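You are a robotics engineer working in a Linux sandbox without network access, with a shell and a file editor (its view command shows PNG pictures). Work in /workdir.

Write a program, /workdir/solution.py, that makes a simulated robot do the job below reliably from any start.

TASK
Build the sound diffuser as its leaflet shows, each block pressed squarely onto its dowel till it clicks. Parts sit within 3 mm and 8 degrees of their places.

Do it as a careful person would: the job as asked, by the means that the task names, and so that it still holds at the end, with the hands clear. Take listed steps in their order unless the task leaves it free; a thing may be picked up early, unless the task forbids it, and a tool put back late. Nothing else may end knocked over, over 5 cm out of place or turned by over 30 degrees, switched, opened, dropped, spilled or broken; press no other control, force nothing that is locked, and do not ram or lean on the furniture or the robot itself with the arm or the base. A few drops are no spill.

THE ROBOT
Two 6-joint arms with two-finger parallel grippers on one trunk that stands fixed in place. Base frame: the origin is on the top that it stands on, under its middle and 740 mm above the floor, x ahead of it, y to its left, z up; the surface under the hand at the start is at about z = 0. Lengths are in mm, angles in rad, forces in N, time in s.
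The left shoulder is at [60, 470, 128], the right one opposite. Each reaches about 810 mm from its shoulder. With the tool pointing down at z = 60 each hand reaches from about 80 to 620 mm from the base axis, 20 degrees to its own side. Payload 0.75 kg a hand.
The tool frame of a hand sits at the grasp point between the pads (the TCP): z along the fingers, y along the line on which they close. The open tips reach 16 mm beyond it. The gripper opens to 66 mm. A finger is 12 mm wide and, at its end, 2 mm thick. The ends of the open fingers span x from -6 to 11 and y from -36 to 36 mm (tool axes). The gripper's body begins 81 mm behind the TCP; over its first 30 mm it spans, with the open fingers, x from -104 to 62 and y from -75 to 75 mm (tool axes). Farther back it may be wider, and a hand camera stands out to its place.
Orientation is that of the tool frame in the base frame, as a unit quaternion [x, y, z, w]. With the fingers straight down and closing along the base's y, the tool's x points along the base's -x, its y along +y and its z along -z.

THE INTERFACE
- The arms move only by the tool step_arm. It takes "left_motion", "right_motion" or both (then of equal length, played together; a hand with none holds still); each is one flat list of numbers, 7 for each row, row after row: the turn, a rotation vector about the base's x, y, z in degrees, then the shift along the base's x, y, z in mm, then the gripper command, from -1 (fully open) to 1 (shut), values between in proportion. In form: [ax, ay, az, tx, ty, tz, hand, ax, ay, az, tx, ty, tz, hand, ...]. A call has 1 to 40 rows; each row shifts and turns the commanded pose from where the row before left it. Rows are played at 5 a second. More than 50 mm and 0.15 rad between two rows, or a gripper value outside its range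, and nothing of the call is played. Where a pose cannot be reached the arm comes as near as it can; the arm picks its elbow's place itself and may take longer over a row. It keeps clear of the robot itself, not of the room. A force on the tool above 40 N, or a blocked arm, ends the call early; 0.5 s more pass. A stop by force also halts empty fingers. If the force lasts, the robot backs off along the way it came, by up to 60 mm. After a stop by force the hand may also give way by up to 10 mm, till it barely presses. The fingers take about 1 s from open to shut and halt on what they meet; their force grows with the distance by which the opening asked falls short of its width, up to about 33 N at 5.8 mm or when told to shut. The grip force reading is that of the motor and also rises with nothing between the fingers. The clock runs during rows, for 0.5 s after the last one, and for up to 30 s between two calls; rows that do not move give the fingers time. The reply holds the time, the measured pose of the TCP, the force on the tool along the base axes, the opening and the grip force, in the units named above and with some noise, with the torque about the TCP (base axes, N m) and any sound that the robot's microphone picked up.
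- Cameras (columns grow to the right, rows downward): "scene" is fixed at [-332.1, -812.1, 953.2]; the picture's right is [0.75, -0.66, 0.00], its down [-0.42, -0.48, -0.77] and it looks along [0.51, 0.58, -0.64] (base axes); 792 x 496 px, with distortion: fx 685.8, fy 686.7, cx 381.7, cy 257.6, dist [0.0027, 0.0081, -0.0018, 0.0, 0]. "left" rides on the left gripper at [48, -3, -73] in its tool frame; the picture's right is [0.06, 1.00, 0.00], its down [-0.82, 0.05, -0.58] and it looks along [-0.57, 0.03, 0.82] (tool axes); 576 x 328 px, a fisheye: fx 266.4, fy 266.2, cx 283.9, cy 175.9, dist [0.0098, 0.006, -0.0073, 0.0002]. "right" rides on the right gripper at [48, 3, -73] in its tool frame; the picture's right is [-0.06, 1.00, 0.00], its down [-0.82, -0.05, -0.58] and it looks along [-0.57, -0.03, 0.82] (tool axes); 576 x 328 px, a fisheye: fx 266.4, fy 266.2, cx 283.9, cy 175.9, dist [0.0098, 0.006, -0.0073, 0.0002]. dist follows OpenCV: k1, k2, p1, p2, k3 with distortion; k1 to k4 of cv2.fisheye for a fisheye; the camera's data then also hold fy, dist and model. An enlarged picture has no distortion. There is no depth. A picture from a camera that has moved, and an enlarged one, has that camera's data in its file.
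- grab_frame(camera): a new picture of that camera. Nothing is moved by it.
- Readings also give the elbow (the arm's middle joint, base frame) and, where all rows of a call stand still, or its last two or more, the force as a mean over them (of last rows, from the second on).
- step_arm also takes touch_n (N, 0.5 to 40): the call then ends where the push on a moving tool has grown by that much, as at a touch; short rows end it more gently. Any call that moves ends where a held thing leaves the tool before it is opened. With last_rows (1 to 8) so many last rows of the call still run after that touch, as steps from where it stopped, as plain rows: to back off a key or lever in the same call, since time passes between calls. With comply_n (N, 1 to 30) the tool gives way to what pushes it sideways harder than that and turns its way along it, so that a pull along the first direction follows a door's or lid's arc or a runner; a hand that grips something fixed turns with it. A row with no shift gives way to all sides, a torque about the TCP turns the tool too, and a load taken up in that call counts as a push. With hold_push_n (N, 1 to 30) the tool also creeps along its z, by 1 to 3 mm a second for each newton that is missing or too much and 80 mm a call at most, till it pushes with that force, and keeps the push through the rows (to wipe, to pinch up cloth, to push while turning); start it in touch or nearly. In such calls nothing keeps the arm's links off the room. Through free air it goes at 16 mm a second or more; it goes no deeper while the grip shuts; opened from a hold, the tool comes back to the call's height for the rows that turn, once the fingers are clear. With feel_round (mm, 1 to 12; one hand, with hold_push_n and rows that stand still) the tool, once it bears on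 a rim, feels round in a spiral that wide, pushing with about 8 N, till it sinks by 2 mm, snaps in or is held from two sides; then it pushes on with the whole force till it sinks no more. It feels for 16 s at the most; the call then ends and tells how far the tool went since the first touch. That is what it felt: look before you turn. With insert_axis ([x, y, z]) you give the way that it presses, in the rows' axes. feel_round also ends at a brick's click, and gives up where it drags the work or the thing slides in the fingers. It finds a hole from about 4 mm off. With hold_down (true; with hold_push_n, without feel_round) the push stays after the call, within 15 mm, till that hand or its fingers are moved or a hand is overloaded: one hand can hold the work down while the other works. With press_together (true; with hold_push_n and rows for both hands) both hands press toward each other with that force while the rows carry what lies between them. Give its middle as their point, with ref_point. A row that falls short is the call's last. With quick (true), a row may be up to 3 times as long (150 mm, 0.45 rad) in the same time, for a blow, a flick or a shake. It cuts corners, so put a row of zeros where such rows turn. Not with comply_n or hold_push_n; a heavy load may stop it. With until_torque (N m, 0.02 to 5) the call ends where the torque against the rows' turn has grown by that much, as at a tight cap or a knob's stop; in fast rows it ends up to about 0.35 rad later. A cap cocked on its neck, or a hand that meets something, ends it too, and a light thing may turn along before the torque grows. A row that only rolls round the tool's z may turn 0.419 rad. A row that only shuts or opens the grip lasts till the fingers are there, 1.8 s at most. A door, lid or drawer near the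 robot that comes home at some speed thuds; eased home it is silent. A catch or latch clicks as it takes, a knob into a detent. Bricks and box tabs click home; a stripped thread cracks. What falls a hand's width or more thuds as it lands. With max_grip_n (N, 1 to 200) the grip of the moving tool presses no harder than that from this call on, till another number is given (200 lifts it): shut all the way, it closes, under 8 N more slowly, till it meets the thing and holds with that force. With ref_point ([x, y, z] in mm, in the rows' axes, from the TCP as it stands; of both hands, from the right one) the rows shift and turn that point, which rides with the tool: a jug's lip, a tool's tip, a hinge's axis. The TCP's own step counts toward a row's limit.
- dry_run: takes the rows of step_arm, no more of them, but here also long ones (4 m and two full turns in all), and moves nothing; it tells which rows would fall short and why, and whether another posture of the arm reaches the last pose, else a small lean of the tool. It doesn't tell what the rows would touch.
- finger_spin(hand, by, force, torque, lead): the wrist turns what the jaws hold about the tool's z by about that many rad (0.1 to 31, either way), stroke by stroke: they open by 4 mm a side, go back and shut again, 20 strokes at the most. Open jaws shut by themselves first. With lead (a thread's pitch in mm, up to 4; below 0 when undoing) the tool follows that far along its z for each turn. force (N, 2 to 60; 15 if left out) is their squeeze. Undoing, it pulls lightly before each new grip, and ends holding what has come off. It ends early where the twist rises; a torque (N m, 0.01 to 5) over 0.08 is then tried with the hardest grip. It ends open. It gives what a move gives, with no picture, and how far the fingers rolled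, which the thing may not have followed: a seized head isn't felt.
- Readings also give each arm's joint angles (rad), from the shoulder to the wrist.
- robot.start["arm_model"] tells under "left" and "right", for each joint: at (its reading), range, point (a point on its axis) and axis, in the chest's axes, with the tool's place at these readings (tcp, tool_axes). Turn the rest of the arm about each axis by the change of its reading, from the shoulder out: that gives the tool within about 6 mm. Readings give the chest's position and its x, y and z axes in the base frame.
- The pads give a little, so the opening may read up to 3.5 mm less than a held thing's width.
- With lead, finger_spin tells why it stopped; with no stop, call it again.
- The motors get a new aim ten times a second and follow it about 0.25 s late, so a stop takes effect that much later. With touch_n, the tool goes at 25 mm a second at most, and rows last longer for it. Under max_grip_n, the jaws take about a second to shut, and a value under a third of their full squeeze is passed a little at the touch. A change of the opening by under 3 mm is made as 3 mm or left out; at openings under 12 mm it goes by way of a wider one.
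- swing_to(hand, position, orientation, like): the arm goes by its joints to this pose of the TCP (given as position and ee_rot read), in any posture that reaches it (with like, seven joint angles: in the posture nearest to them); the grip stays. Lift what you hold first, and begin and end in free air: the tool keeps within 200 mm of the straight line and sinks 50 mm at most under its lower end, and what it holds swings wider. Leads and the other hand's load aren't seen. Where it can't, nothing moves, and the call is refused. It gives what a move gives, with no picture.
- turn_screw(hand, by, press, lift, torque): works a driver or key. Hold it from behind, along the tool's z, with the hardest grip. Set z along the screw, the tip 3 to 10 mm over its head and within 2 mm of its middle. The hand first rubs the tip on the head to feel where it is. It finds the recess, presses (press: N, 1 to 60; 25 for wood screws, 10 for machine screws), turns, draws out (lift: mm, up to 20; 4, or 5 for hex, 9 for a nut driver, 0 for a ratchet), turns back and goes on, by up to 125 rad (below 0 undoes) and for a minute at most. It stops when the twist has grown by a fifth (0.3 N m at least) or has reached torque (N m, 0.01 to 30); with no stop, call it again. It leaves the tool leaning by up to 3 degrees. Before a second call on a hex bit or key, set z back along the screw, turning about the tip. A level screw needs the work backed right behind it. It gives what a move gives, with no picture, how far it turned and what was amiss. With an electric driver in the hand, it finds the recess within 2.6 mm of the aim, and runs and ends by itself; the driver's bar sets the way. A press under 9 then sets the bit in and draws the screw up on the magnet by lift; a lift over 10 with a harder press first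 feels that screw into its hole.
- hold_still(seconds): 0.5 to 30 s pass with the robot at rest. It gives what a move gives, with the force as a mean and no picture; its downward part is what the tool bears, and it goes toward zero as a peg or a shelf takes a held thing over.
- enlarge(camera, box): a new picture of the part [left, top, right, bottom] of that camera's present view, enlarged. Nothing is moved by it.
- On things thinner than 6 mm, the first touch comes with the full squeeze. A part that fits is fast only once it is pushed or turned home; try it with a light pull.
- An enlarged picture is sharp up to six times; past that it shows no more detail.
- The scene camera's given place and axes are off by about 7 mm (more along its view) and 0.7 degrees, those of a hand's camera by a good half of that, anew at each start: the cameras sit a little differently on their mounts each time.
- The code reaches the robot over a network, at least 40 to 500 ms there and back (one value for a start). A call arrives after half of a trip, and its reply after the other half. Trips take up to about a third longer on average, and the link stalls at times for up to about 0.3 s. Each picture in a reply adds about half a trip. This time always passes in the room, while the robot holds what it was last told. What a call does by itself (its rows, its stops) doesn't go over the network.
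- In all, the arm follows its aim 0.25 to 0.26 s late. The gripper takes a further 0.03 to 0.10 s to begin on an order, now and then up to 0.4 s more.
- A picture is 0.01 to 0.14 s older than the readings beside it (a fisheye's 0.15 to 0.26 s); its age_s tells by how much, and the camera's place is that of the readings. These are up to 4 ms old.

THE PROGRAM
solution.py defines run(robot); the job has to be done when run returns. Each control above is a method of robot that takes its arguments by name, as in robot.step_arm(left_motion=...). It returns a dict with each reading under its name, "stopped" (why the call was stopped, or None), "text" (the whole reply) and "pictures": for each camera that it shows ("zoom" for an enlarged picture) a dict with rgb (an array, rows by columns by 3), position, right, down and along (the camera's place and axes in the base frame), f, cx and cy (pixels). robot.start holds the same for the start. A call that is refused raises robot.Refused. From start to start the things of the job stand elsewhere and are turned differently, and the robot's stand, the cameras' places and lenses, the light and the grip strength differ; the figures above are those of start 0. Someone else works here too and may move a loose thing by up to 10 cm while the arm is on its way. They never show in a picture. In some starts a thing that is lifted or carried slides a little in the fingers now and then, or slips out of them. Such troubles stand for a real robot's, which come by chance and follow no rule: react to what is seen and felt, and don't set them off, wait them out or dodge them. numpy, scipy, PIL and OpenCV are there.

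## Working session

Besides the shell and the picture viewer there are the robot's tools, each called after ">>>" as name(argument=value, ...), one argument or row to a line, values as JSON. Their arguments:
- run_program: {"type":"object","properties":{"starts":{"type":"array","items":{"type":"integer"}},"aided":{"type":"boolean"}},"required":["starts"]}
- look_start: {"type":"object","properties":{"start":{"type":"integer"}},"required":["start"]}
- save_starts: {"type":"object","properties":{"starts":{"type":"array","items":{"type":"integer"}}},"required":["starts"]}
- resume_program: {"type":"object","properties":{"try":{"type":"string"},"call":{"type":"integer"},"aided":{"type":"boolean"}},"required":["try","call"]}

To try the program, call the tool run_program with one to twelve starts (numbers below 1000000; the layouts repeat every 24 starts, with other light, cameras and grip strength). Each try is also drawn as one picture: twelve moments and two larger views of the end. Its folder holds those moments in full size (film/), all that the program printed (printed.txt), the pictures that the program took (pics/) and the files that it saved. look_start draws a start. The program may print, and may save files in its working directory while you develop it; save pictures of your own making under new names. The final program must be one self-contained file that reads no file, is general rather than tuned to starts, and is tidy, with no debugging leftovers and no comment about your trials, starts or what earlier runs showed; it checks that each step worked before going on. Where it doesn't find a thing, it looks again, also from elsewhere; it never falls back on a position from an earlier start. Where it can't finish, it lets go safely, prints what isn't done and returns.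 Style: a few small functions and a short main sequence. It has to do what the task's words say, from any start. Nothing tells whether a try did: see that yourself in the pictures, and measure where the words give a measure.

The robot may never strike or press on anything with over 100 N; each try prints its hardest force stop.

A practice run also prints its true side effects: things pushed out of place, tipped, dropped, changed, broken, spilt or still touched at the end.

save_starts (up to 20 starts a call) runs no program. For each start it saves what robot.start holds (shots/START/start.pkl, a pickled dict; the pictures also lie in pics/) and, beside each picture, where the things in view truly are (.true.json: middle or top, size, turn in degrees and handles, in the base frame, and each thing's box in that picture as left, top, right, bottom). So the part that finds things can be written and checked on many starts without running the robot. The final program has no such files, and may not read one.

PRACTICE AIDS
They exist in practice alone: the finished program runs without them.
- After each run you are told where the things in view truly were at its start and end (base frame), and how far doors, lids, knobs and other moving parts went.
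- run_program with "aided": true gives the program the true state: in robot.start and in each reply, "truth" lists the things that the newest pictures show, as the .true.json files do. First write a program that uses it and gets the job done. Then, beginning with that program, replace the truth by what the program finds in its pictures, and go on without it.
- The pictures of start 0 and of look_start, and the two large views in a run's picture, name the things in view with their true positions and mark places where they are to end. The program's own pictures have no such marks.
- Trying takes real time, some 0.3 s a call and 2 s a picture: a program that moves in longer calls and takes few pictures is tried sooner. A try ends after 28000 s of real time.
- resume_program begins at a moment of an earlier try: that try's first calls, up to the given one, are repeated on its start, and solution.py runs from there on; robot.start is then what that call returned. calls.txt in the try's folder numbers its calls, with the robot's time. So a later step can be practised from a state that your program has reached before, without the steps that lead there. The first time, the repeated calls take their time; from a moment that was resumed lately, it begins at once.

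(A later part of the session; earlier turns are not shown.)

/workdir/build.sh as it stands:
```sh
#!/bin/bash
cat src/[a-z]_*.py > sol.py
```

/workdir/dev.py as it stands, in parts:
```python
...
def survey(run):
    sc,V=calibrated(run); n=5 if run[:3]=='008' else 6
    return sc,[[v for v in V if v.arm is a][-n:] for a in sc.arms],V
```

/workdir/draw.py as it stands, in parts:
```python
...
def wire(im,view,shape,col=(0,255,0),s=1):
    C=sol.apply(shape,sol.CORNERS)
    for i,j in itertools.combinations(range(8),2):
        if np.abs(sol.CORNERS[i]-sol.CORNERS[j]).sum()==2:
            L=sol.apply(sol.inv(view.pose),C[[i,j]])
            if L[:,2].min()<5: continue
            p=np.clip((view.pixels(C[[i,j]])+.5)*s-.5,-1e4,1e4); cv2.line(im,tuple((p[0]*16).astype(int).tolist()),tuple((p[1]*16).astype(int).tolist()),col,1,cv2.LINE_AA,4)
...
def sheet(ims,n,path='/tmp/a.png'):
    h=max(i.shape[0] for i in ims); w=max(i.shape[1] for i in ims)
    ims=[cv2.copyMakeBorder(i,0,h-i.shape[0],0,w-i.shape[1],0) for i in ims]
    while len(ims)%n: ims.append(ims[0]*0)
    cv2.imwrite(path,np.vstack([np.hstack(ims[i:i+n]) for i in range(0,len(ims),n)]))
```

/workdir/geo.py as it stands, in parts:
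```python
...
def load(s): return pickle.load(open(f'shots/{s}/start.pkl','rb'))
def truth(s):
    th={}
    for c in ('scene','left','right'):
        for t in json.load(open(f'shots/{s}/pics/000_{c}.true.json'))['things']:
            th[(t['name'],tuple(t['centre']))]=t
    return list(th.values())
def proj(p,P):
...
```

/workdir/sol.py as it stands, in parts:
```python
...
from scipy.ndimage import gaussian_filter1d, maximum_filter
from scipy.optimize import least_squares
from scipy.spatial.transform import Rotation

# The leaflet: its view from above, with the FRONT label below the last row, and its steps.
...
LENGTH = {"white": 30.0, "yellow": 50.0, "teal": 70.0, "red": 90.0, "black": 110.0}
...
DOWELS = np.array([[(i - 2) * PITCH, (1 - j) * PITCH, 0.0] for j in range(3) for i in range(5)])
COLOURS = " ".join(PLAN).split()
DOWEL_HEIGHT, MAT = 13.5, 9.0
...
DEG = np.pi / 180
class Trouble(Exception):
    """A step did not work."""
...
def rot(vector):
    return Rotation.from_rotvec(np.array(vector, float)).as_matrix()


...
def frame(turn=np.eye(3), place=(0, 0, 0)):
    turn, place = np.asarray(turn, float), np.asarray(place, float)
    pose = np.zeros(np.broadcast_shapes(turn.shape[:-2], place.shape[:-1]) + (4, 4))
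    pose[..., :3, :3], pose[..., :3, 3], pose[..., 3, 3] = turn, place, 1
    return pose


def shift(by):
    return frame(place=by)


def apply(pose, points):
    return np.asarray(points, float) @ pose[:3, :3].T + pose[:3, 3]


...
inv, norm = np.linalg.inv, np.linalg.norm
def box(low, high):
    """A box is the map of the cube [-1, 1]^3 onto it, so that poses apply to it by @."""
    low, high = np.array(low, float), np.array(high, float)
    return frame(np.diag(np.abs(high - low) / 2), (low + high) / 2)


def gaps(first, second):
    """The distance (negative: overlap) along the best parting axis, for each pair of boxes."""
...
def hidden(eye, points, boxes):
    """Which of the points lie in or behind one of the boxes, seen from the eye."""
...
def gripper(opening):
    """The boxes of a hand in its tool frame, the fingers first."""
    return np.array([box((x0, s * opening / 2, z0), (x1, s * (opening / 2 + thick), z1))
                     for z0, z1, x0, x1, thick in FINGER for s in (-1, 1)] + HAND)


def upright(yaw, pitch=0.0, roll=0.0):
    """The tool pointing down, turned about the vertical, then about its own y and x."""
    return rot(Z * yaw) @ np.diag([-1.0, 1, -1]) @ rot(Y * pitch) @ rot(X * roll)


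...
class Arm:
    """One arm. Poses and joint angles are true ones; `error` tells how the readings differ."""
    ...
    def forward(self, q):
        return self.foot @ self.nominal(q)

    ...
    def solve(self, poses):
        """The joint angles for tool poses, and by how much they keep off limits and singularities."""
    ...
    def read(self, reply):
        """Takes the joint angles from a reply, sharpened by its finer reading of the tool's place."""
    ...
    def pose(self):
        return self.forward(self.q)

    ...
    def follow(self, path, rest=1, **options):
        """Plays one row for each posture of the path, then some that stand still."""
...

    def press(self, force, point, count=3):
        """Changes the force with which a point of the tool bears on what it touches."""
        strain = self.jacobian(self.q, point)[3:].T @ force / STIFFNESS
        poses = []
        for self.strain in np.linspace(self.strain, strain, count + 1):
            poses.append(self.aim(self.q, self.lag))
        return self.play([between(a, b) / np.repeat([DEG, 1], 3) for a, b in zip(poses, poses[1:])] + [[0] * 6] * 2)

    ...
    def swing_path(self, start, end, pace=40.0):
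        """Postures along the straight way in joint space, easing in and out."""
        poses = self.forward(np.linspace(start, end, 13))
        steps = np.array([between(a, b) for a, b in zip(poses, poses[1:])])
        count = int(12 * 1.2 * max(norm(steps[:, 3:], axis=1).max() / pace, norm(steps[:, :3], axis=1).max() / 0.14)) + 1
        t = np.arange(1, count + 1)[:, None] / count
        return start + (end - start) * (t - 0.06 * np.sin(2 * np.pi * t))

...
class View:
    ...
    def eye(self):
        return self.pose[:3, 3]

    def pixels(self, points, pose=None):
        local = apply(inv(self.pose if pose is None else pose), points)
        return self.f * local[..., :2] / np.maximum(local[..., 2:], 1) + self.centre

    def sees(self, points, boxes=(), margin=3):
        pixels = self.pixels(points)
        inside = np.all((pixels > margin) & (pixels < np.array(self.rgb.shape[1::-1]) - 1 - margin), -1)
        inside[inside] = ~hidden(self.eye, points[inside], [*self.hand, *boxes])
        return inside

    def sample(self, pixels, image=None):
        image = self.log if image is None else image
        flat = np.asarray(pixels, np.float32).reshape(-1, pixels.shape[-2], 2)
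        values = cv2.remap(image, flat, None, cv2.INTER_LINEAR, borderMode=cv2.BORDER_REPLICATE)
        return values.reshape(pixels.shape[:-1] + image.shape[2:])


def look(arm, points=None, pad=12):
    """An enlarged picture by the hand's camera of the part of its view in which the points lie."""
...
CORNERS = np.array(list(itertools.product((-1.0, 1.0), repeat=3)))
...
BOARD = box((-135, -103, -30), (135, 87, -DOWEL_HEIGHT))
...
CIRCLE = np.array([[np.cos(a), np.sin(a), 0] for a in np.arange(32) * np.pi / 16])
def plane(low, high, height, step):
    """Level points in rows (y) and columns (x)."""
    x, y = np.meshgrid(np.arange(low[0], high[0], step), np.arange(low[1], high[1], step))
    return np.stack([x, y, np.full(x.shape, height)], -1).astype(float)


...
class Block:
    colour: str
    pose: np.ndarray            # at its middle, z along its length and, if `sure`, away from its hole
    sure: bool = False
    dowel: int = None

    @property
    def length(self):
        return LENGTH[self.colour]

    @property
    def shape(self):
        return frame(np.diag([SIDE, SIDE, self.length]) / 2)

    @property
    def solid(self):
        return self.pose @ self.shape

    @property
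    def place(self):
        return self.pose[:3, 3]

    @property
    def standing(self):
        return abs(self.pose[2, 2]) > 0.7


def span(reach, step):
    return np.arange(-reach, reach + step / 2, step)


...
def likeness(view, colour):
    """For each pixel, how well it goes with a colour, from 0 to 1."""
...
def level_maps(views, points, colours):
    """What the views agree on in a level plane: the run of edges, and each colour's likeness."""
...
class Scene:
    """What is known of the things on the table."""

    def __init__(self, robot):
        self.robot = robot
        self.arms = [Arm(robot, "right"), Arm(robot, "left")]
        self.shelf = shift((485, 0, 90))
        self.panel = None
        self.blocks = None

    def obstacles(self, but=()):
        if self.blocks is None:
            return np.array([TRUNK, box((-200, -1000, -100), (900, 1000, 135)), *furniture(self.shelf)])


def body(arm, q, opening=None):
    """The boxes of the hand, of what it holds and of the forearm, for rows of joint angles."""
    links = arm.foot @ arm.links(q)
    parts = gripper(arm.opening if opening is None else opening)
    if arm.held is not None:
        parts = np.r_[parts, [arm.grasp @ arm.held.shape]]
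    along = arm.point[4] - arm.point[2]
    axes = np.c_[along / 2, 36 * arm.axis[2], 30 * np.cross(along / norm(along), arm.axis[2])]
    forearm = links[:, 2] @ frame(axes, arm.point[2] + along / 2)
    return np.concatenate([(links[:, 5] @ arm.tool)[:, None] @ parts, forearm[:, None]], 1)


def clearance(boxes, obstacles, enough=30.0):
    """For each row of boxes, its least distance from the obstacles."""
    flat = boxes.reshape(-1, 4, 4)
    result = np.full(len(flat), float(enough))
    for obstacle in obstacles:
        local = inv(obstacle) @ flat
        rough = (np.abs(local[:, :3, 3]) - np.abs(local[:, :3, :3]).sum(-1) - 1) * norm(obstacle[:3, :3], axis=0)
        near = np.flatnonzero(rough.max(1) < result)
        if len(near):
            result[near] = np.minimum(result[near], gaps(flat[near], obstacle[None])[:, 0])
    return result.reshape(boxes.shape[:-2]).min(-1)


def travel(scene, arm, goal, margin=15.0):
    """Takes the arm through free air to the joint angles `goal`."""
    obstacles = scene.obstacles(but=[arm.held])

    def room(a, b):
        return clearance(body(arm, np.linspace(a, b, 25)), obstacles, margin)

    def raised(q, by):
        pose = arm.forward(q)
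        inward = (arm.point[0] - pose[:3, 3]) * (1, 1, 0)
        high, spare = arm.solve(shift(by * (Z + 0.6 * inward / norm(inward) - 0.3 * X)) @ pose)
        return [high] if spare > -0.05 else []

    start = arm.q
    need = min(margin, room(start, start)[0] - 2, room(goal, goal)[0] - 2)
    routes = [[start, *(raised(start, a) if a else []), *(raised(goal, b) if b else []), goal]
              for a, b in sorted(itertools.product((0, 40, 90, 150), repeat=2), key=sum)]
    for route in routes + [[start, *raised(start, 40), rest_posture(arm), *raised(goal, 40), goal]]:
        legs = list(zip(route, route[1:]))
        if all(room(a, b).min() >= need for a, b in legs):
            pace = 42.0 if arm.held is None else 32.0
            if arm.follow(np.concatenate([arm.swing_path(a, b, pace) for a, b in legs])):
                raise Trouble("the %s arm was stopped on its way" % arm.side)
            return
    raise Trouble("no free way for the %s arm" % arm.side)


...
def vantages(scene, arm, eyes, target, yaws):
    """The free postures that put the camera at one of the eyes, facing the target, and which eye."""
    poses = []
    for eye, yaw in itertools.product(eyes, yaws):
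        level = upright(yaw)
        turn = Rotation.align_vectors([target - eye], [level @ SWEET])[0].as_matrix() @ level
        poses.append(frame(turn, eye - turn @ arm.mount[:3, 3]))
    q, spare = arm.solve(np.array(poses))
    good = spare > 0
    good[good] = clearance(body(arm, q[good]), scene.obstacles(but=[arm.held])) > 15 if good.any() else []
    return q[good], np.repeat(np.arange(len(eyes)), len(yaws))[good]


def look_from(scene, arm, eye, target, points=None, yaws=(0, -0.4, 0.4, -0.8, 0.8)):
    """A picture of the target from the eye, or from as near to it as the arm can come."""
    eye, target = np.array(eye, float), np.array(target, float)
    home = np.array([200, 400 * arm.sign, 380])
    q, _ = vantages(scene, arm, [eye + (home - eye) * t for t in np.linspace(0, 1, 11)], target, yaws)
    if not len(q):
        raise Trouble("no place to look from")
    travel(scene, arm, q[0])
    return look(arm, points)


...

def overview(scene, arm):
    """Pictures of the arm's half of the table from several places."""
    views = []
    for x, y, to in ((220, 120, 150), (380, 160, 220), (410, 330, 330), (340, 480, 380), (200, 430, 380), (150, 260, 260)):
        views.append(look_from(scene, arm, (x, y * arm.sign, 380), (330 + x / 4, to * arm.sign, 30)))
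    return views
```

View /workdir/start0/pics/000_scene.png

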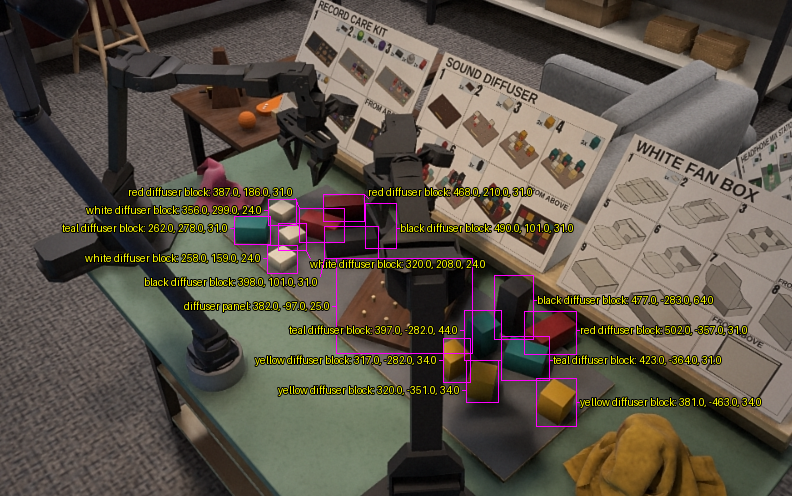

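```bash
cd /workdir; cat geo.py | head -50; python3 -c "
import json
d=json.load(open('shots/1/pics/000_scene.true.json')) if 0 else None
"; ls shots | tr '\n' ' '; ls shots/1 shots/1/pics; python3 - <<'E'
import json,glob
f=glob.glob('/workdir/shots/1/pics/*scene*.true.json')[0]
d=json.load(open(f)); print(str(d)[:900])
E
```

```text
import numpy as np, cv2, pickle, json
def load(s): return pickle.load(open(f'shots/{s}/start.pkl','rb'))
def truth(s):
    th={}
    for c in ('scene','left','right'):
        for t in json.load(open(f'shots/{s}/pics/000_{c}.true.json'))['things']:
            th[(t['name'],tuple(t['centre']))]=t
    return list(th.values())
def proj(p,P):
    P=np.asarray(P,float); R=np.array([p['right'],p['down'],p['along']],float)
    c=(P-np.array(p['position']))@R.T
    x,y,z=c[...,0],c[...,1],c[...,2]
    m=p.get('model')
    if m=='fisheye':
        r=np.hypot(x,y)+1e-9; th=np.arctan2(r,z); k=p['dist']
        td=th*(1+k[0]*th**2+k[1]*th**4+k[2]*th**6+k[3]*th**8)
        a,b=x/r*td,y/r*td
    elif m=='radial':
        a,b=x/z,y/z; r2=a*a+b*b; k=p['dist']; g=1+k[0]*r2+k[1]*r2**2+k[4]*r2**3
        a,b=a*g+2*k[2]*a*b+k[3]*(r2+2*a*a), b*g+k[2]*(r2+2*b*b)+2*k[3]*a*b
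    else: a,b=x/z,y/z
    return np.stack([p['f']*a+p['cx'],p.get('fy',p['f'])*b+p['cy']],-1)
0 1 10 11 12 13 14 15 16 17 18 19 2 20 21 22 23 3 4 5 6 7 8 9 shots/1:
pics
start.pkl

shots/1/pics:
000_left.json
000_left.png
000_left.true.json
000_right.json
000_right.png
000_right.true.json
000_scene.json
000_scene.png
000_scene.true.json
{'time_s': 0.0, 'things': [{'name': 'diffuser panel', 'centre': [348.0, -138.0, 25.0], 'size': [270.0, 190.0, 31.0], 'yaw': 176.0, 'tilt': 0, 'foot_top_z': [9.0, 40.0], 'box': [373, 258, 462, 338]}, {'name': 'red diffuser block', 'centre': [505.0, 224.0, 31.0], 'size': [44.0, 44.0, 90.0], 'yaw': -27.0, 'tilt': 90, 'foot_top_z': [9.0, 53.0]}, {'name': 'yellow diffuser block', 'centre': [370.0, -409.0, 34.0], 'size': [44.0, 44.0, 50.0], 'yaw': -75.0, 'tilt': 0, 'foot_top_z': [9.0, 59.0], 'box': [449, 348, 477, 380]}, {'name': 'black diffuser block', 'centre': [466.0, 326.0, 31.0], 'size': [44.0, 44.0, 110.0], 'yaw': 119.0, 'tilt': 90, 'foot_top_z': [9.0, 53.0], 'box': [345, 168, 378, 200]}, {'name': 'white diffuser block', 'centre': [297.0, 144.0, 24.0], 'size': [44.0, 44.0, 30.0], 'yaw': -94.0, 'tilt': 0, 'foot_top_z': [9.0, 39.0], 'box': [328, 227, 348, 248]}, {'name': 'teal diffuser blo
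```

```bash
cd /workdir; cat > lay.py <<'E'
"""Dev: layouts from the truth files."""
import json,pickle,numpy as np,geo,sol,itertools
from sol import *
def layout(s):
    st=geo.load(s); T=geo.truth(s); B=[]; amb=[]
    for t in T:
        if 'panel' in t['name']: panel=frame(rot(Z*t['yaw']*DEG),(*t['centre'][:2],40))@shift((0,8,0))
        if 'block' not in t['name']: continue
        c=t['name'].split()[0]
        if t['tilt']<45: B.append(Block(c,frame(rot(Z*t['yaw']*DEG),t['centre']),True)); continue
        H=[Block(c,frame(rot(Z*(t['yaw']+a)*DEG)@rot(Y*np.pi/2),t['centre']),True) for a in (0,90)]
        err=np.zeros(2)
        for cam in ('scene','left','right'):
            for u in json.load(open(f'shots/{s}/pics/000_{cam}.true.json'))['things']:
                if u['centre']==t['centre']:
                    p=st['pictures'][cam]; im=np.log(cv2.GaussianBlur(p['rgb'].astype('f4'),(0,0),.7)+12)
                    class V: maps={}; log=im
                    L=likeness(V,c)
                    for i,h in enumerate(H):
                        px=geo.proj(p,apply(h.solid,np.array([[x,y,z] for x in (-.6,0,.6) for y in (-.6,0,.6) for z in (-.8,-.65,.65,.8)])))
                        ok=(px>0).all(1)&(px[:,0]<im.shape[1]-1)&(px[:,1]<im.shape[0]-1)
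                        if ok.any(): err[i]-=L[px[ok,1].astype(int),px[ok,0].astype(int)].mean()
        B.append(H[0]); amb.append((len(B)-1,H,err))
    best=None
    for ch in itertools.product((0,1),repeat=len(amb)):
        for (i,H,e),k in zip(amb,ch): B[i]=H[k]
        S=np.array([b.solid for b in B]+[panel@BOARD]); g=gaps(S,S)+np.eye(len(S))*1e3
        c=np.clip(-g-1.5,0,None).sum()+sum(e[k]+.1*k for (i,H,e),k in zip(amb,ch))
        if best is None or c<best[0]: best=(c,list(B),ch)
    return panel,best[1],best[2]
if __name__=='__main__':
    import dev; out={}
    for s in range(24):
        panel,B,ch=layout(s); out[s]=(panel,[(b.colour,b.pose) for b in B]); note=''
        for run in dev.SURVEYS:
            if run.endswith('start%d'%s):
                F=[Block(c,p) for c,p in pickle.load(open(f'runs/{run}/blocks.pkl','rb'))]
                bad=[b.colour for b in B if not b.standing for f in F if norm(f.place-b.place)<20 and abs(f.pose[:3,2]@b.pose[:3,2])<.8]
                note=('checked',bad,np.round(pickle.load(open(f'runs/{run}/cal.pkl','rb'))[0][:3,3]-panel[:3,3]))
        print(s,len(B),''.join(map(str,ch)),note,'maxx %d'%max(apply(b.solid,CORNERS)[:,0].max() for b in B),'maxy %d'%max(np.abs(apply(b.solid,CORNERS)[:,1]).max() for b in B))
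    pickle.dump(out,open('layouts.pkl','wb'))
E
time python3 lay.py
```

```text
0 15 0100000  maxx 548 maxy 487
1 15 110101000 ('checked', ['teal'], array([ 4.,  1., -0.])) maxx 545 maxy 545
2 15 00011000  maxx 538 maxy 478
3 15 1001000 ('checked', ['red'], array([ 0., -4., -0.])) maxx 549 maxy 524
4 15 010100 ('checked', ['teal', 'teal'], array([-7., -1.,  0.])) maxx 510 maxy 533
5 15 000000  maxx 545 maxy 448
6 15 00000110  maxx 530 maxy 450
7 15 0110100  maxx 547 maxy 446
8 15 00000001  maxx 554 maxy 527
9 15 01000000  maxx 566 maxy 455
10 15 0100000 ('checked', ['black'], array([-4.,  2., -0.])) maxx 508 maxy 536
11 15 10000001  maxx 543 maxy 520
12 15 101110100  maxx 552 maxy 427
13 15 110000  maxx 547 maxy 487
14 15 010010  maxx 553 maxy 482
15 15 000001 ('checked', [], array([-7.,  6.,  0.])) maxx 559 maxy 522
16 15 100100  maxx 510 maxy 438
17 15 000111100 ('checked', ['black', 'red', 'black'], array([-2., -2.,  1.])) maxx 550 maxy 530
18 15 1110000 ('checked', ['black'], array([2., 2., 0.])) maxx 551 maxy 519
19 15 01000  maxx 546 maxy 514
20 15 1110000  maxx 558 maxy 456
21 15 010100000 ('checked', ['black', 'black'], array([-2.,  5., -1.])) maxx 545 maxy 441
22 15 00000  maxx 559 maxy 506
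23 15 10010001 ('checked', [], array([ 1.,  4., -1.])) maxx 560 maxy 457
real	0m4.762s
user	0m4.113s
sys	0m0.727s
```

```bash
cd /workdir; cat > p12.py <<'E'
import sys; sys.path.insert(0,'/workdir')
from sol import *; import dev,draw,pickle
np.set_printoptions(suppress=True,linewidth=250,precision=2)
ims=[]
for run in dev.SURVEYS[:8]:
    sc,O,V=dev.survey(run); B=[Block(c,p).solid for c,p in pickle.load(open(f'runs/{run}/blocks.pkl','rb'))]+[sc.panel@BOARD]
    P=plane((0,-760),(620,760),5,4.0); F=P.reshape(-1,3); L=[]
    for v in V:
        L.append(np.where(v.sees(F,B)[:,None],v.sample(v.pixels(P)).reshape(-1,3),np.nan))
    import warnings; warnings.simplefilter('ignore')
    m=np.nanmedian(L,0).reshape(P.shape); im=np.nan_to_num(np.exp(m)-12)
    ims.append(np.ascontiguousarray((255*(np.clip(im,0,255)/255)**.6).astype('u1')[::-1,::-1,::-1].transpose(1,0,2)))
    d=m[...,0]-m[...,1]; print(run,np.histogram(d[np.isfinite(d)],np.arange(-.5,.3,.05))[0])
draw.sheet([cv2.resize(i,None,fx=1.6,fy=1.6) for i in ims],2)
E
time python3 p12.py
```

```text
013_start3 [    1     1     0     5     4    16   341 13127  8004  1287  3981 10078  1715   817   663]
013_start4 [    0     0     1     4    10     7    33  7766  5192  1089  2268 11669  3020  2980  1564]
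013_start10 [   0    0    0    0    1    5   21 2387 2536 9551 1563 5934 7399 4181 1831]
013_start15 [    1     2     0     1     8     8    19  3961 12302  1204  1232  9773  3205  1063   611]
013_start17 [   0    2    3    0    3    2   18  228 7375 8951 1539 2181 9278 2531 1014]
013_start18 [    0     1     1     1     3     9    61  3938 16939  1975  1487 11045  3250   969   856]
013_start21 [    1     2     1     3     9     9  1536 14959  1399   789  7320  4626  1247   632   424]
013_start23 [    0     0     0     4     8     6   105  9633 11127  1700  3778  9741  2549   851   396]
real	0m16.098s
user	0m25.858s
sys	0m0.620s
```

View /tmp/a.png

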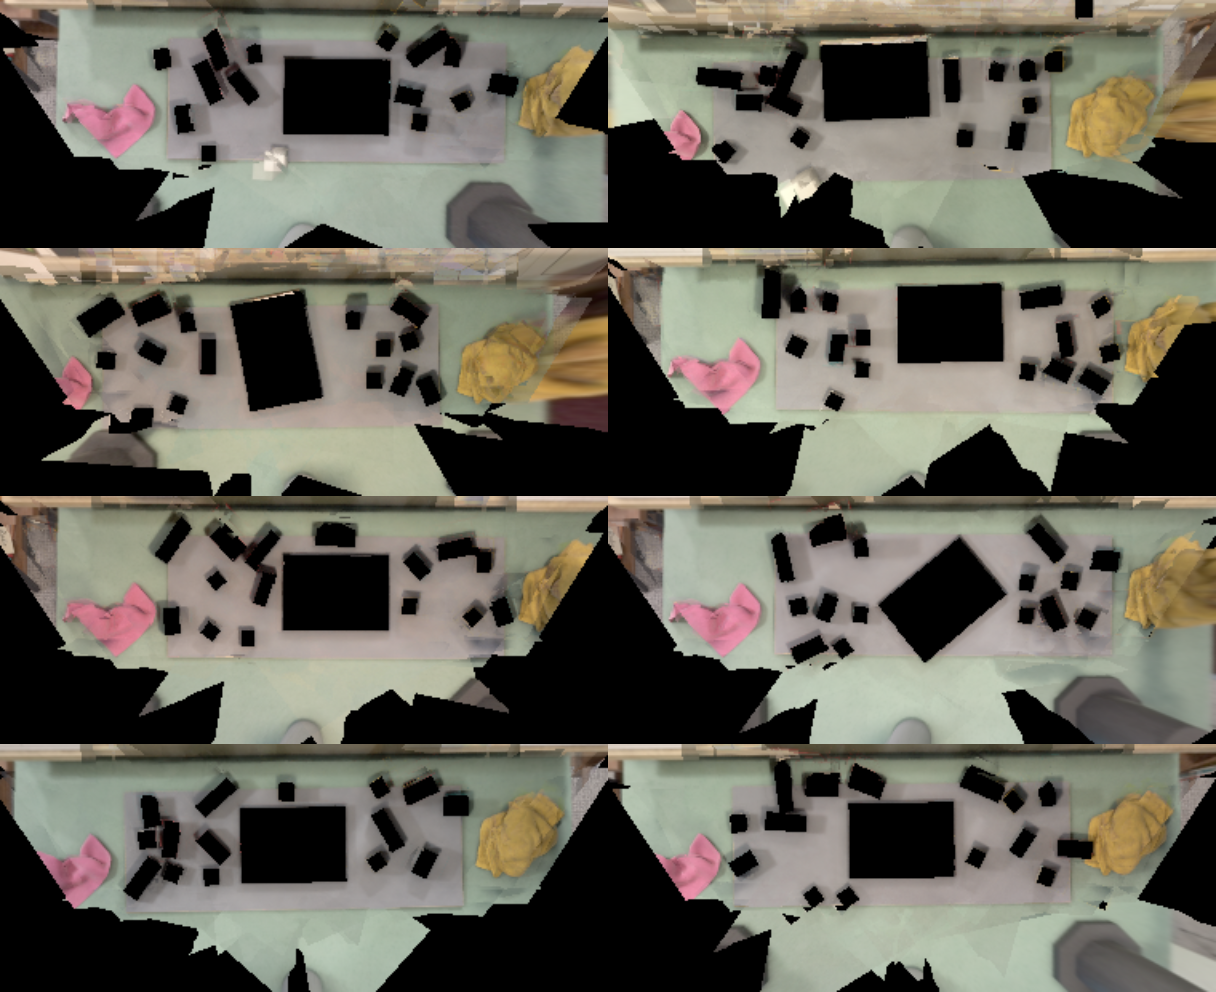

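```bash
cd /workdir; python3 - <<'E'
import re
s=open('src/a_geo.py').read()
s=s.replace("from scipy.optimize import least_squares\n","from scipy.optimize import least_squares\nfrom scipy.sparse.csgraph import dijkstra\n")
open('src/a_geo.py','w').write(s)
s=open('src/e_blocks.py').read()
s=s.replace('''    pose: np.ndarray            # at its middle, z along its length and, if `sure`, away from its hole
    sure: bool = False
    dowel: int = None
''','''    pose: np.ndarray            # at its middle, with z along its length and away from its hole
    sure: float = 0.0           # how well the pictures bear out which end has the hole
''')
open('src/e_blocks.py','w').write(s)
E
cat > src/f_world.py <<'E'

# ---------------------------------------------------------------- moving about

TABLE, TRUNK = box((-300, -1100, -100), (900, 1100, 0)), box((-90, -65, 0), (65, 65, 400))
SHELF = 85.0                        # the height of the underside of the leaflets' shelf
SWEET = rot(Y * -8 * DEG) @ Z       # the direction, in tool axes, in which the camera sees past the fingers


def furniture(edge):
    """The shelf, its leg and the leaflets on it, given the frame of the shelf's lower front edge."""
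    leaflets = shift((6, 0, 17)) @ frame(rot(Y * 20 * DEG)) @ box((0, -1200, 0), (200, 1200, 420))
    return [edge @ box((0, -1200, 0), (300, 1200, 17)), edge @ box((46, -1200, -SHELF), (300, 1200, 0)), edge @ leaflets]


def seat(dowel):
    """A block's pose in the panel's frame when it is home on its dowel."""
    return shift(DOWELS[dowel] + Z * (LENGTH[COLOURS[dowel]] / 2 - DOWEL_HEIGHT))


class Scene:
    """What is known of the things on the table."""

    def __init__(self, robot):
        self.arms = [Arm(robot, "right"), Arm(robot, "left")]
        self.shelf = shift((475, 0, SHELF))
        self.mat = self.panel = self.blocks = None
        self.done = []              # the dowels whose blocks have clicked home
        self.random = np.random.default_rng(0)

    def built(self):
        """The boxes of the panel and of the blocks on it, in the panel's frame."""
        return np.array([BOARD, *(Block(COLOURS[dowel], seat(dowel)).solid for dowel in self.done)])

    def obstacles(self, but=()):
        fixed = [TRUNK, *furniture(self.shelf), *(shift(arm.point[0] * (1, 1, 0)) @ box((-75, -75, 0), (75, 75, 150))
                                                  for arm in self.arms)]
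        if self.blocks is None:
            return np.array([*fixed, shift(135 * Z) @ TABLE])
        dowels = [shift(place) @ box((-4, -4, -DOWEL_HEIGHT), (4, 4, 0)) for place in np.delete(DOWELS, self.done, 0)]
        return np.array([*fixed, *self.panel @ self.built(), *self.panel @ np.reshape(dowels, (-1, 4, 4)),
                         *(block.solid for block in self.blocks if block not in but)])

    def surroundings(self, but=()):
        return np.array([TABLE, *([] if self.mat is None else [self.mat]), *self.obstacles(but)])


def body(arm, q):
    """The boxes of the hand, of what it holds and of the forearm, for rows of joint angles."""
    links = arm.foot @ arm.links(q)
    parts = gripper(arm.opening)
    if arm.held is not None:
        parts = np.r_[parts, [arm.grasp @ arm.held.shape]]
    along = arm.point[4] - arm.point[2]
    axes = np.c_[along / 2, 36 * arm.axis[2], 30 * np.cross(along / norm(along), arm.axis[2])]
    forearm = links[:, 2] @ frame(axes, arm.point[2] + along / 2)
    return np.concatenate([(links[:, 5] @ arm.tool)[:, None] @ parts, forearm[:, None]], 1)


def clearance(boxes, obstacles, enough=20.0):
    """For each row of boxes, its least distance from the obstacles."""
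    flat = boxes.reshape(-1, 4, 4)
    middle, half = flat[:, :3, 3], np.abs(flat[:, :3, :3]).sum(-1)
    result = np.full(len(flat), float(enough))
    for obstacle in obstacles:
        apart = (np.abs(middle - obstacle[:3, 3]) - half - np.abs(obstacle[:3, :3]).sum(-1)).max(1)
        near = np.flatnonzero((apart < result) & (result > -2))
        local = inv(obstacle) @ flat[near]
        rough = (np.abs(local[:, :3, 3]) - np.abs(local[:, :3, :3]).sum(-1) - 1) * norm(obstacle[:3, :3], axis=0)
        near = near[rough.max(1) < result[near]]
        if len(near):
            result[near] = np.minimum(result[near], gaps(flat[near], obstacle[None])[:, 0])
    return result.reshape(boxes.shape[:-2]).min(-1)


def route(scene, arm, goal, margin=22.0):
    """A list of postures that leads through free air to the joint angles `goal`."""
    obstacles, ends = scene.surroundings(but=[arm.held]), np.array([arm.q, goal])
    places, tight = arm.forward(ends)[:, :3, 3], clearance(body(arm, ends), obstacles, margin) - 3

    def free(a, b):
        q = np.linspace(a, b, 30)
        need = (tight + 0.2 * norm(arm.forward(q)[:, None, :3, 3] - places, axis=2)).min(1)
        return np.all(clearance(body(arm, q), obstacles, margin) >= np.minimum(need, margin))

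    lifts = np.array([(x, y, 1) for x, y in ((0, 0), (-0.7, 0), (-0.3, 0.6 * arm.sign), (-1.2, arm.sign))])
    raised = [shift(by * lift) @ pose for pose in arm.forward(ends) for lift in lifts for by in (40, 90, 150)]
    q, spare = arm.solve(np.array([*raised, *(frame(upright(0), (300, y * arm.sign, 300)) for y in (150, 400))]))
    nodes = np.r_[ends, q[spare > -0.05]]
    length, checked = norm((nodes[:, None] - nodes) * (3, 3, 2, 1, 1, 0.5), axis=2) + 0.1, set()
    while True:
        distance, toward = dijkstra(length, indices=1, return_predecessors=True)
        if not np.isfinite(distance[0]):
            raise Trouble("no free way for the %s arm" % arm.side)
        way = [0]
        while way[-1] != 1:
            way.append(toward[way[-1]])
        legs = set(zip(way, way[1:])) - checked
        if not legs:
            return nodes[way]
        for i, j in legs:
            checked.add((i, j))
            if not free(nodes[i], nodes[j]):
                length[i, j] = length[j, i] = 0


def rest_posture(arm):
    return arm.solve(frame(upright(-0.4 * arm.sign), (270, 440 * arm.sign, 300)))[0]


def travel(scene, arm, goal):
    """Takes the arm to the joint angles `goal`, after putting the other arm out of its way."""
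    other = scene.arms[arm is scene.arms[0]]
    for mover, to in ((other, rest_posture(other)), (arm, goal)):
        if mover is arm or np.abs(mover.q - to).max() > 0.1:
            way, pace = route(scene, mover, to), 42.0 if mover.held is None else 30.0
            mover.go(np.concatenate([mover.swing_path(a, b, pace) for a, b in zip(way, way[1:])]))


def vantages(scene, arm, eyes, target, yaws):
    """The free postures that put the camera at one of the eyes, facing the target, and which eye."""
    poses = []
    for eye, yaw in itertools.product(eyes, yaws):
        level, way = upright(yaw), (target - eye) / norm(target - eye)
        axis = np.cross(level @ SWEET, way) + 1e-9
        turn = rot(axis / norm(axis) * np.arctan2(norm(axis), way @ level @ SWEET)) @ level
        poses.append(frame(turn, eye - turn @ arm.mount[:3, 3]))
    q, spare = arm.solve(np.array(poses))
    good = spare > 0
    if good.any():
        good[good] = clearance(body(arm, q[good]), scene.surroundings(but=[arm.held]), 25) >= 25
    return q[good], np.repeat(np.arange(len(eyes)), len(yaws))[good]


def look_from(scene, arm, eye, target, points=None):
    """A picture of the target from the eye, or from as near to it as the arm can come."""
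    eyes = np.linspace(eye, (200, 400 * arm.sign, 380), 11)
    q, _ = vantages(scene, arm, eyes, np.array(target, float), (0, -0.4, 0.4, -0.8, 0.8, -1.4, 1.4))
    if not len(q):
        raise Trouble("no place to look from")
    travel(scene, arm, q[0])
    return look(arm, points)
E
python3 - <<'E'
s=open('/workdir/src/b_arm.py').read()
s=s.replace('''    def press(self''','''    def go(self, path, **options):
        if self.follow(path, **options):
            raise Trouble("the %s arm was stopped: %s" % (self.side, self.reply["stopped"]))

    def press(self''')
open('/workdir/src/b_arm.py','w').write(s)
s=open('/workdir/src/g_survey.py').read()
s=s[:s.index('def overview')]+'''def overview(scene, arm):
    """Pictures of the arm's half of the table from several places."""
    mirror = np.array([1, arm.sign, 1])
    return [look_from(scene, arm, mirror * (*eye, 380), mirror * (*target, 30)) for eye, target in (
        ((260, 110), (250, 90)), ((220, 120), (385, 150)), ((380, 160), (425, 220)), ((410, 330), (430, 330)),
        ((340, 480), (415, 380)), ((290, 360), (260, 380)), ((200, 430), (380, 380)), ((150, 260), (370, 260)))]


def find_shelf(views):
    """The frame of the shelf's lower front edge: a long line on which all views agree at its height."""
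    def strength(yaw):
        points = apply(frame(rot(Z * yaw)), plane((440, -450), (620, 450), 0.0, 2.0))
        return sum(level_maps(views, points + Z * z, [])[0].mean(0) * w for z, w in ((SHELF, 1), (SHELF + 16, 0.5)))

    yaws = span(4, 1) * DEG
    scores = np.array([strength(yaw) for yaw in yaws])
    i, j = np.unravel_index(scores.argmax(), scores.shape)
    return frame(rot(Z * yaws[i])) @ shift((440 + 2 * j, 0, SHELF))


def best_stretch(values):
    """The first and the last index of the stretch with the greatest sum."""
    total = np.r_[0, np.cumsum(values)]
    end = (total - np.minimum.accumulate(total)).argmax()
    return total[:end + 1].argmin(), end - 1


def find_mat(scene, views):
    """The box of the grey mat, which lies square to the shelf on the green table."""
    edge = scene.shelf @ shift(-SHELF * Z)
    grid = plane((-440, -640), (0, 640), MAT, 4.0)
    points, votes = apply(edge, grid), np.zeros(grid.shape[:2])
    for view in views:
        red, green, blue = np.moveaxis(view.sample(view.pixels(points)), -1, 0)
        seen = view.sees(points.reshape(-1, 3), scene.obstacles()).reshape(votes.shape)
        votes += seen * np.where(np.abs(green - (red + blue) / 2 + 0.03) < 0.085, 1, -1)
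    left, right = best_stretch(np.sign(votes[80:240]).sum(0))
    first, last = best_stretch(np.sign(votes[:, left:right + 1]).sum(1))
    return edge @ box(grid[first, left] - MAT * Z, grid[last, right])


def view_end(scene, block, avoid=0):
    """A close picture of the end of the block that can be seen best, and which end that is."""
    choices = []
    for end in {-1, 1} - {avoid}:
        face = block.pose @ shift(Z * end * block.length / 2)
        ways = np.array([rot(Z * around * DEG) @ rot(Y * lean * DEG) @ Z
                         for lean in (10, 25, 35, 45, 55) for around in range(0, 360, 20)])
        facing, ring = end * ways @ block.pose[:3, 2], apply(face, CIRCLE[::4] * 12)
        for distance in (190, 280):
            eyes = face[:3, 3] + distance * ways
            good = [f > 0.3 and not hidden(eye, ring, scene.obstacles(but=[block])).any() for eye, f in zip(eyes, facing)]
            for arm in scene.arms if any(good) else ():
                q, index = vantages(scene, arm, eyes[good], face[:3, 3], np.arange(-3, 3, 0.5))
                worth = facing[good][index] - distance / 2000 - 0.05 * norm(q - arm.q, axis=1)
                choices += [(worth.max(), arm, q[worth.argmax()], end, face)] if len(q) else []
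    if not choices:
        return None, 0
    _, arm, q, end, face = max(choices, key=lambda choice: choice[0])
    travel(scene, arm, q)
    return look(arm, apply(block.solid, CORNERS), 8), end
'''
open('/workdir/src/g_survey.py','w').write(s)
E
./build.sh; cat > p13.py <<'E'
import sys,time; sys.path.insert(0,'/workdir')
from sol import *; import dev,draw,pickle
np.set_printoptions(suppress=True,linewidth=250,precision=2)
for run in dev.SURVEYS[:8]:
    sc,O,V=dev.survey(run); W=O[0]+O[1]; t=time.time(); sc.shelf=find_shelf(W); t1=time.time()
    sc.blocks=[Block(c,p) for c,p in pickle.load(open(f'runs/{run}/blocks.pkl','rb'))]
    m=find_mat(sc,W); t2=time.time()
    P=apply(m,np.array([[[x,y,1] for x in (-.5,0,.5)] for y in np.linspace(-.9,.9,30)]).reshape(-1,3)); Q=P-200*X
    gi=[[np.median((lambda c:c[:,1]-(c[:,0]+c[:,2])/2)(np.concatenate([v.sample(v.pixels(p))[v.sees(p,sc.obstacles())] for v in o]))) for o in O] for p in (P,Q[::3])]
    print(run,'shelf',sc.shelf[0,3].round(),np.round(np.arctan2(sc.shelf[1,0],sc.shelf[0,0])/DEG),'mat',m[:3,3].round(),2*norm(m[:3,:3],axis=0),np.round(gi,2).tolist(),round(t1-t,1),round(t2-t1,1))
E
python3 p13.py
```

```text
013_start3 shelf 542.0 -1.0 mat [365. -82.   4.] [296. 840.   9.] [[-0.019999999552965164, -0.03999999910593033], [nan, nan]] 1.2 0.6
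013_start4 shelf 482.0 0.0 mat [256.  74.   4.] [428. 836.   9.] [[0.009999999776482582, 0.009999999776482582], [nan, nan]] 1.3 0.5
013_start10 shelf 486.0 0.0 mat [320.  80.   4.] [300. 832.   9.] [[0.0, -0.019999999552965164], [nan, nan]] 1.3 0.5
013_start15 shelf 532.0 1.0 mat [366. -84.   4.] [296. 836.   9.] [[0.0, 0.009999999776482582], [nan, nan]] 1.3 0.6
013_start17 shelf 540.0 0.0 mat [364. -82.   4.] [296. 836.   9.] [[-0.029999999329447746, -0.029999999329447746], [nan, nan]] 1.2 0.7
013_start18 shelf 542.0 0.0 mat [370. -80.   4.] [296. 840.   9.] [[-0.019999999552965164, -0.029999999329447746], [nan, nan]] 1.2 0.6
013_start21 shelf 536.0 1.0 mat [354.  24.   4.] [292. 836.   9.] [[-0.009999999776482582, -0.019999999552965164], [nan, nan]] 1.3 0.7
013_start23 shelf 542.0 1.0 mat [366.  24.   4.] [296. 836.   9.] [[-0.029999999329447746, -0.009999999776482582], [nan, nan]] 1.3 0.6
numpy/_core/fromnumeric.py:3860: RuntimeWarning: Mean of empty slice.
  return _methods._mean(a, axis=axis, dtype=dtype,
numpy/_core/_methods.py:144: RuntimeWarning: invalid value encountered in divide
  ret = ret.dtype.type(ret / rcount)
```

```bash
cd /workdir; python3 - <<'E'
s=open('/workdir/src/g_survey.py').read()
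a=s.index('def best_stretch'); b=s.index('def view_end')
s=s[:a]+'''def find_mat(scene, views):
    """The box of the grey mat, which lies square to the shelf on the green table."""
    edge = scene.shelf @ shift(-SHELF * Z)
    grid = plane((-440, -700), (20, 700), MAT, 4.0)
    points, total, count = apply(edge, grid), 0, 0.1
    for view in views:
        red, green, blue = np.moveaxis(view.sample(view.pixels(points)), -1, 0)
        seen = view.sees(points.reshape(-1, 3), scene.obstacles()).reshape(green.shape)
        total, count = total + seen * np.clip(green - (red + blue) / 2 - 0.05, -0.07, 0.07), count + seen
    outside = (np.abs(plane((-180, -448), (181, 449), 0, 4.0)) - MAT_SIZE / 2)[..., :2].max(-1)
    score = cv2.filter2D(total / count, -1, np.sign(outside) * (np.abs(outside) < 24), borderType=cv2.BORDER_CONSTANT)
    middle = grid.reshape(-1, 3)[score.argmax()] - MAT / 2 * Z
    return edge @ box(middle - MAT_SIZE / 2, middle + MAT_SIZE / 2)


'''+s[b:]
s=s.replace("span(4, 1) * DEG","span(4, 0.5) * DEG").replace("    i, j = np.unravel","    print(scores.max(1).round(2),440+2*scores.argmax(1))\n    i, j = np.unravel")
open('/workdir/src/g_survey.py','w').write(s)
s=open('/workdir/src/f_world.py').read()
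s=s.replace("SHELF = 85.0 ","MAT_SIZE = np.array([300, 840, MAT])\nSHELF = 85.0 ")
open('/workdir/src/f_world.py','w').write(s)
E
./build.sh; cat > p13.py <<'E'
import sys,time; sys.path.insert(0,'/workdir')
from sol import *; import dev,draw,pickle
np.set_printoptions(suppress=True,linewidth=250,precision=2); ims=[]
for run in dev.SURVEYS[:8]:
    sc,O,V=dev.survey(run); W=O[0]+O[1]; t=time.time(); sc.shelf=find_shelf(W); t1=time.time()
    sc.blocks=[Block(c,p) for c,p in pickle.load(open(f'runs/{run}/blocks.pkl','rb'))]
    m=find_mat(sc,W); t2=time.time()
    print(run,'shelf',sc.shelf[0,3].round(),np.round(np.arctan2(sc.shelf[1,0],sc.shelf[0,0])/DEG,1),'mat',m[:3,3].round(),round(t1-t,1),round(t2-t1,1))
    if run[9:] in('4','10','17'):
      for v in (O[0][4],O[1][4]):
        im=draw.img(v); draw.wire(im,v,m); draw.wire(im,v,sc.shelf@box((0,-500,0),(6,500,17)),(0,0,255)); ims.append(im[:400])
draw.sheet(ims,2)
E
python3 p13.py
```

```text
[0.45 0.51 0.56 0.58 0.58 0.73 0.88 0.72 0.61 0.55 0.52 0.51 0.48 0.47 0.45 0.44 0.43] [548 550 550 552 540 540 542 540 546 550 530 528 528 526 528 526 524]
013_start3 shelf 542.0 -1.0 mat [365. -82.   4.] 2.4 0.8
[0.49 0.52 0.55 0.54 0.58 0.61 0.65 0.85 0.96 0.71 0.64 0.63 0.57 0.56 0.54 0.51 0.5 ] [472 468 468 468 492 490 486 482 482 482 490 490 486 486 480 478 472]
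013_start4 shelf 482.0 0.0 mat [322.  72.   4.] 2.4 0.7
[0.37 0.39 0.42 0.43 0.51 0.57 0.61 0.66 0.85 0.71 0.58 0.58 0.52 0.46 0.46 0.45 0.44] [474 478 478 490 494 494 492 488 486 486 490 494 494 482 484 480 480]
013_start10 shelf 486.0 0.0 mat [322.  80.   4.] 2.4 0.7
[0.45 0.45 0.45 0.45 0.46 0.49 0.51 0.51 0.59 0.72 0.65 0.57 0.48 0.44 0.42 0.38 0.37] [522 524 520 524 526 542 542 538 534 534 532 550 552 542 540 540 560]
013_start15 shelf 534.0 0.5 mat [367. -85.   4.] 2.3 0.8
[0.44 0.43 0.45 0.49 0.51 0.56 0.64 0.89 0.8  0.57 0.48 0.46 0.43 0.42 0.41 0.38 0.36] [522 520 546 546 548 544 538 540 540 536 538 548 550 532 554 552 574]
013_start17 shelf 540.0 -0.5 mat [363. -83.   4.] 2.2 0.8
[0.43 0.44 0.44 0.46 0.5  0.55 0.55 0.62 0.83 0.88 0.63 0.54 0.5  0.48 0.48 0.46 0.45] [530 534 556 554 554 552 548 546 542 542 540 546 552 552 554 556 528]
013_start18 shelf 542.0 0.5 mat [371. -81.   4.] 2.3 0.8
[0.43 0.45 0.46 0.47 0.5  0.55 0.57 0.57 0.69 0.88 0.83 0.64 0.55 0.55 0.53 0.5  0.49] [526 526 528 530 546 546 542 542 536 538 536 534 540 548 548 526 526]
013_start21 shelf 538.0 0.5 mat [354.  23.   4.] 2.4 0.8
[0.41 0.42 0.42 0.42 0.45 0.5  0.53 0.55 0.61 0.79 0.88 0.65 0.54 0.56 0.55 0.5  0.45] [528 530 530 532 548 546 550 546 546 542 542 540 548 552 550 552 546]
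013_start23 shelf 542.0 1.0 mat [366.  22.   4.] 2.3 0.7
```

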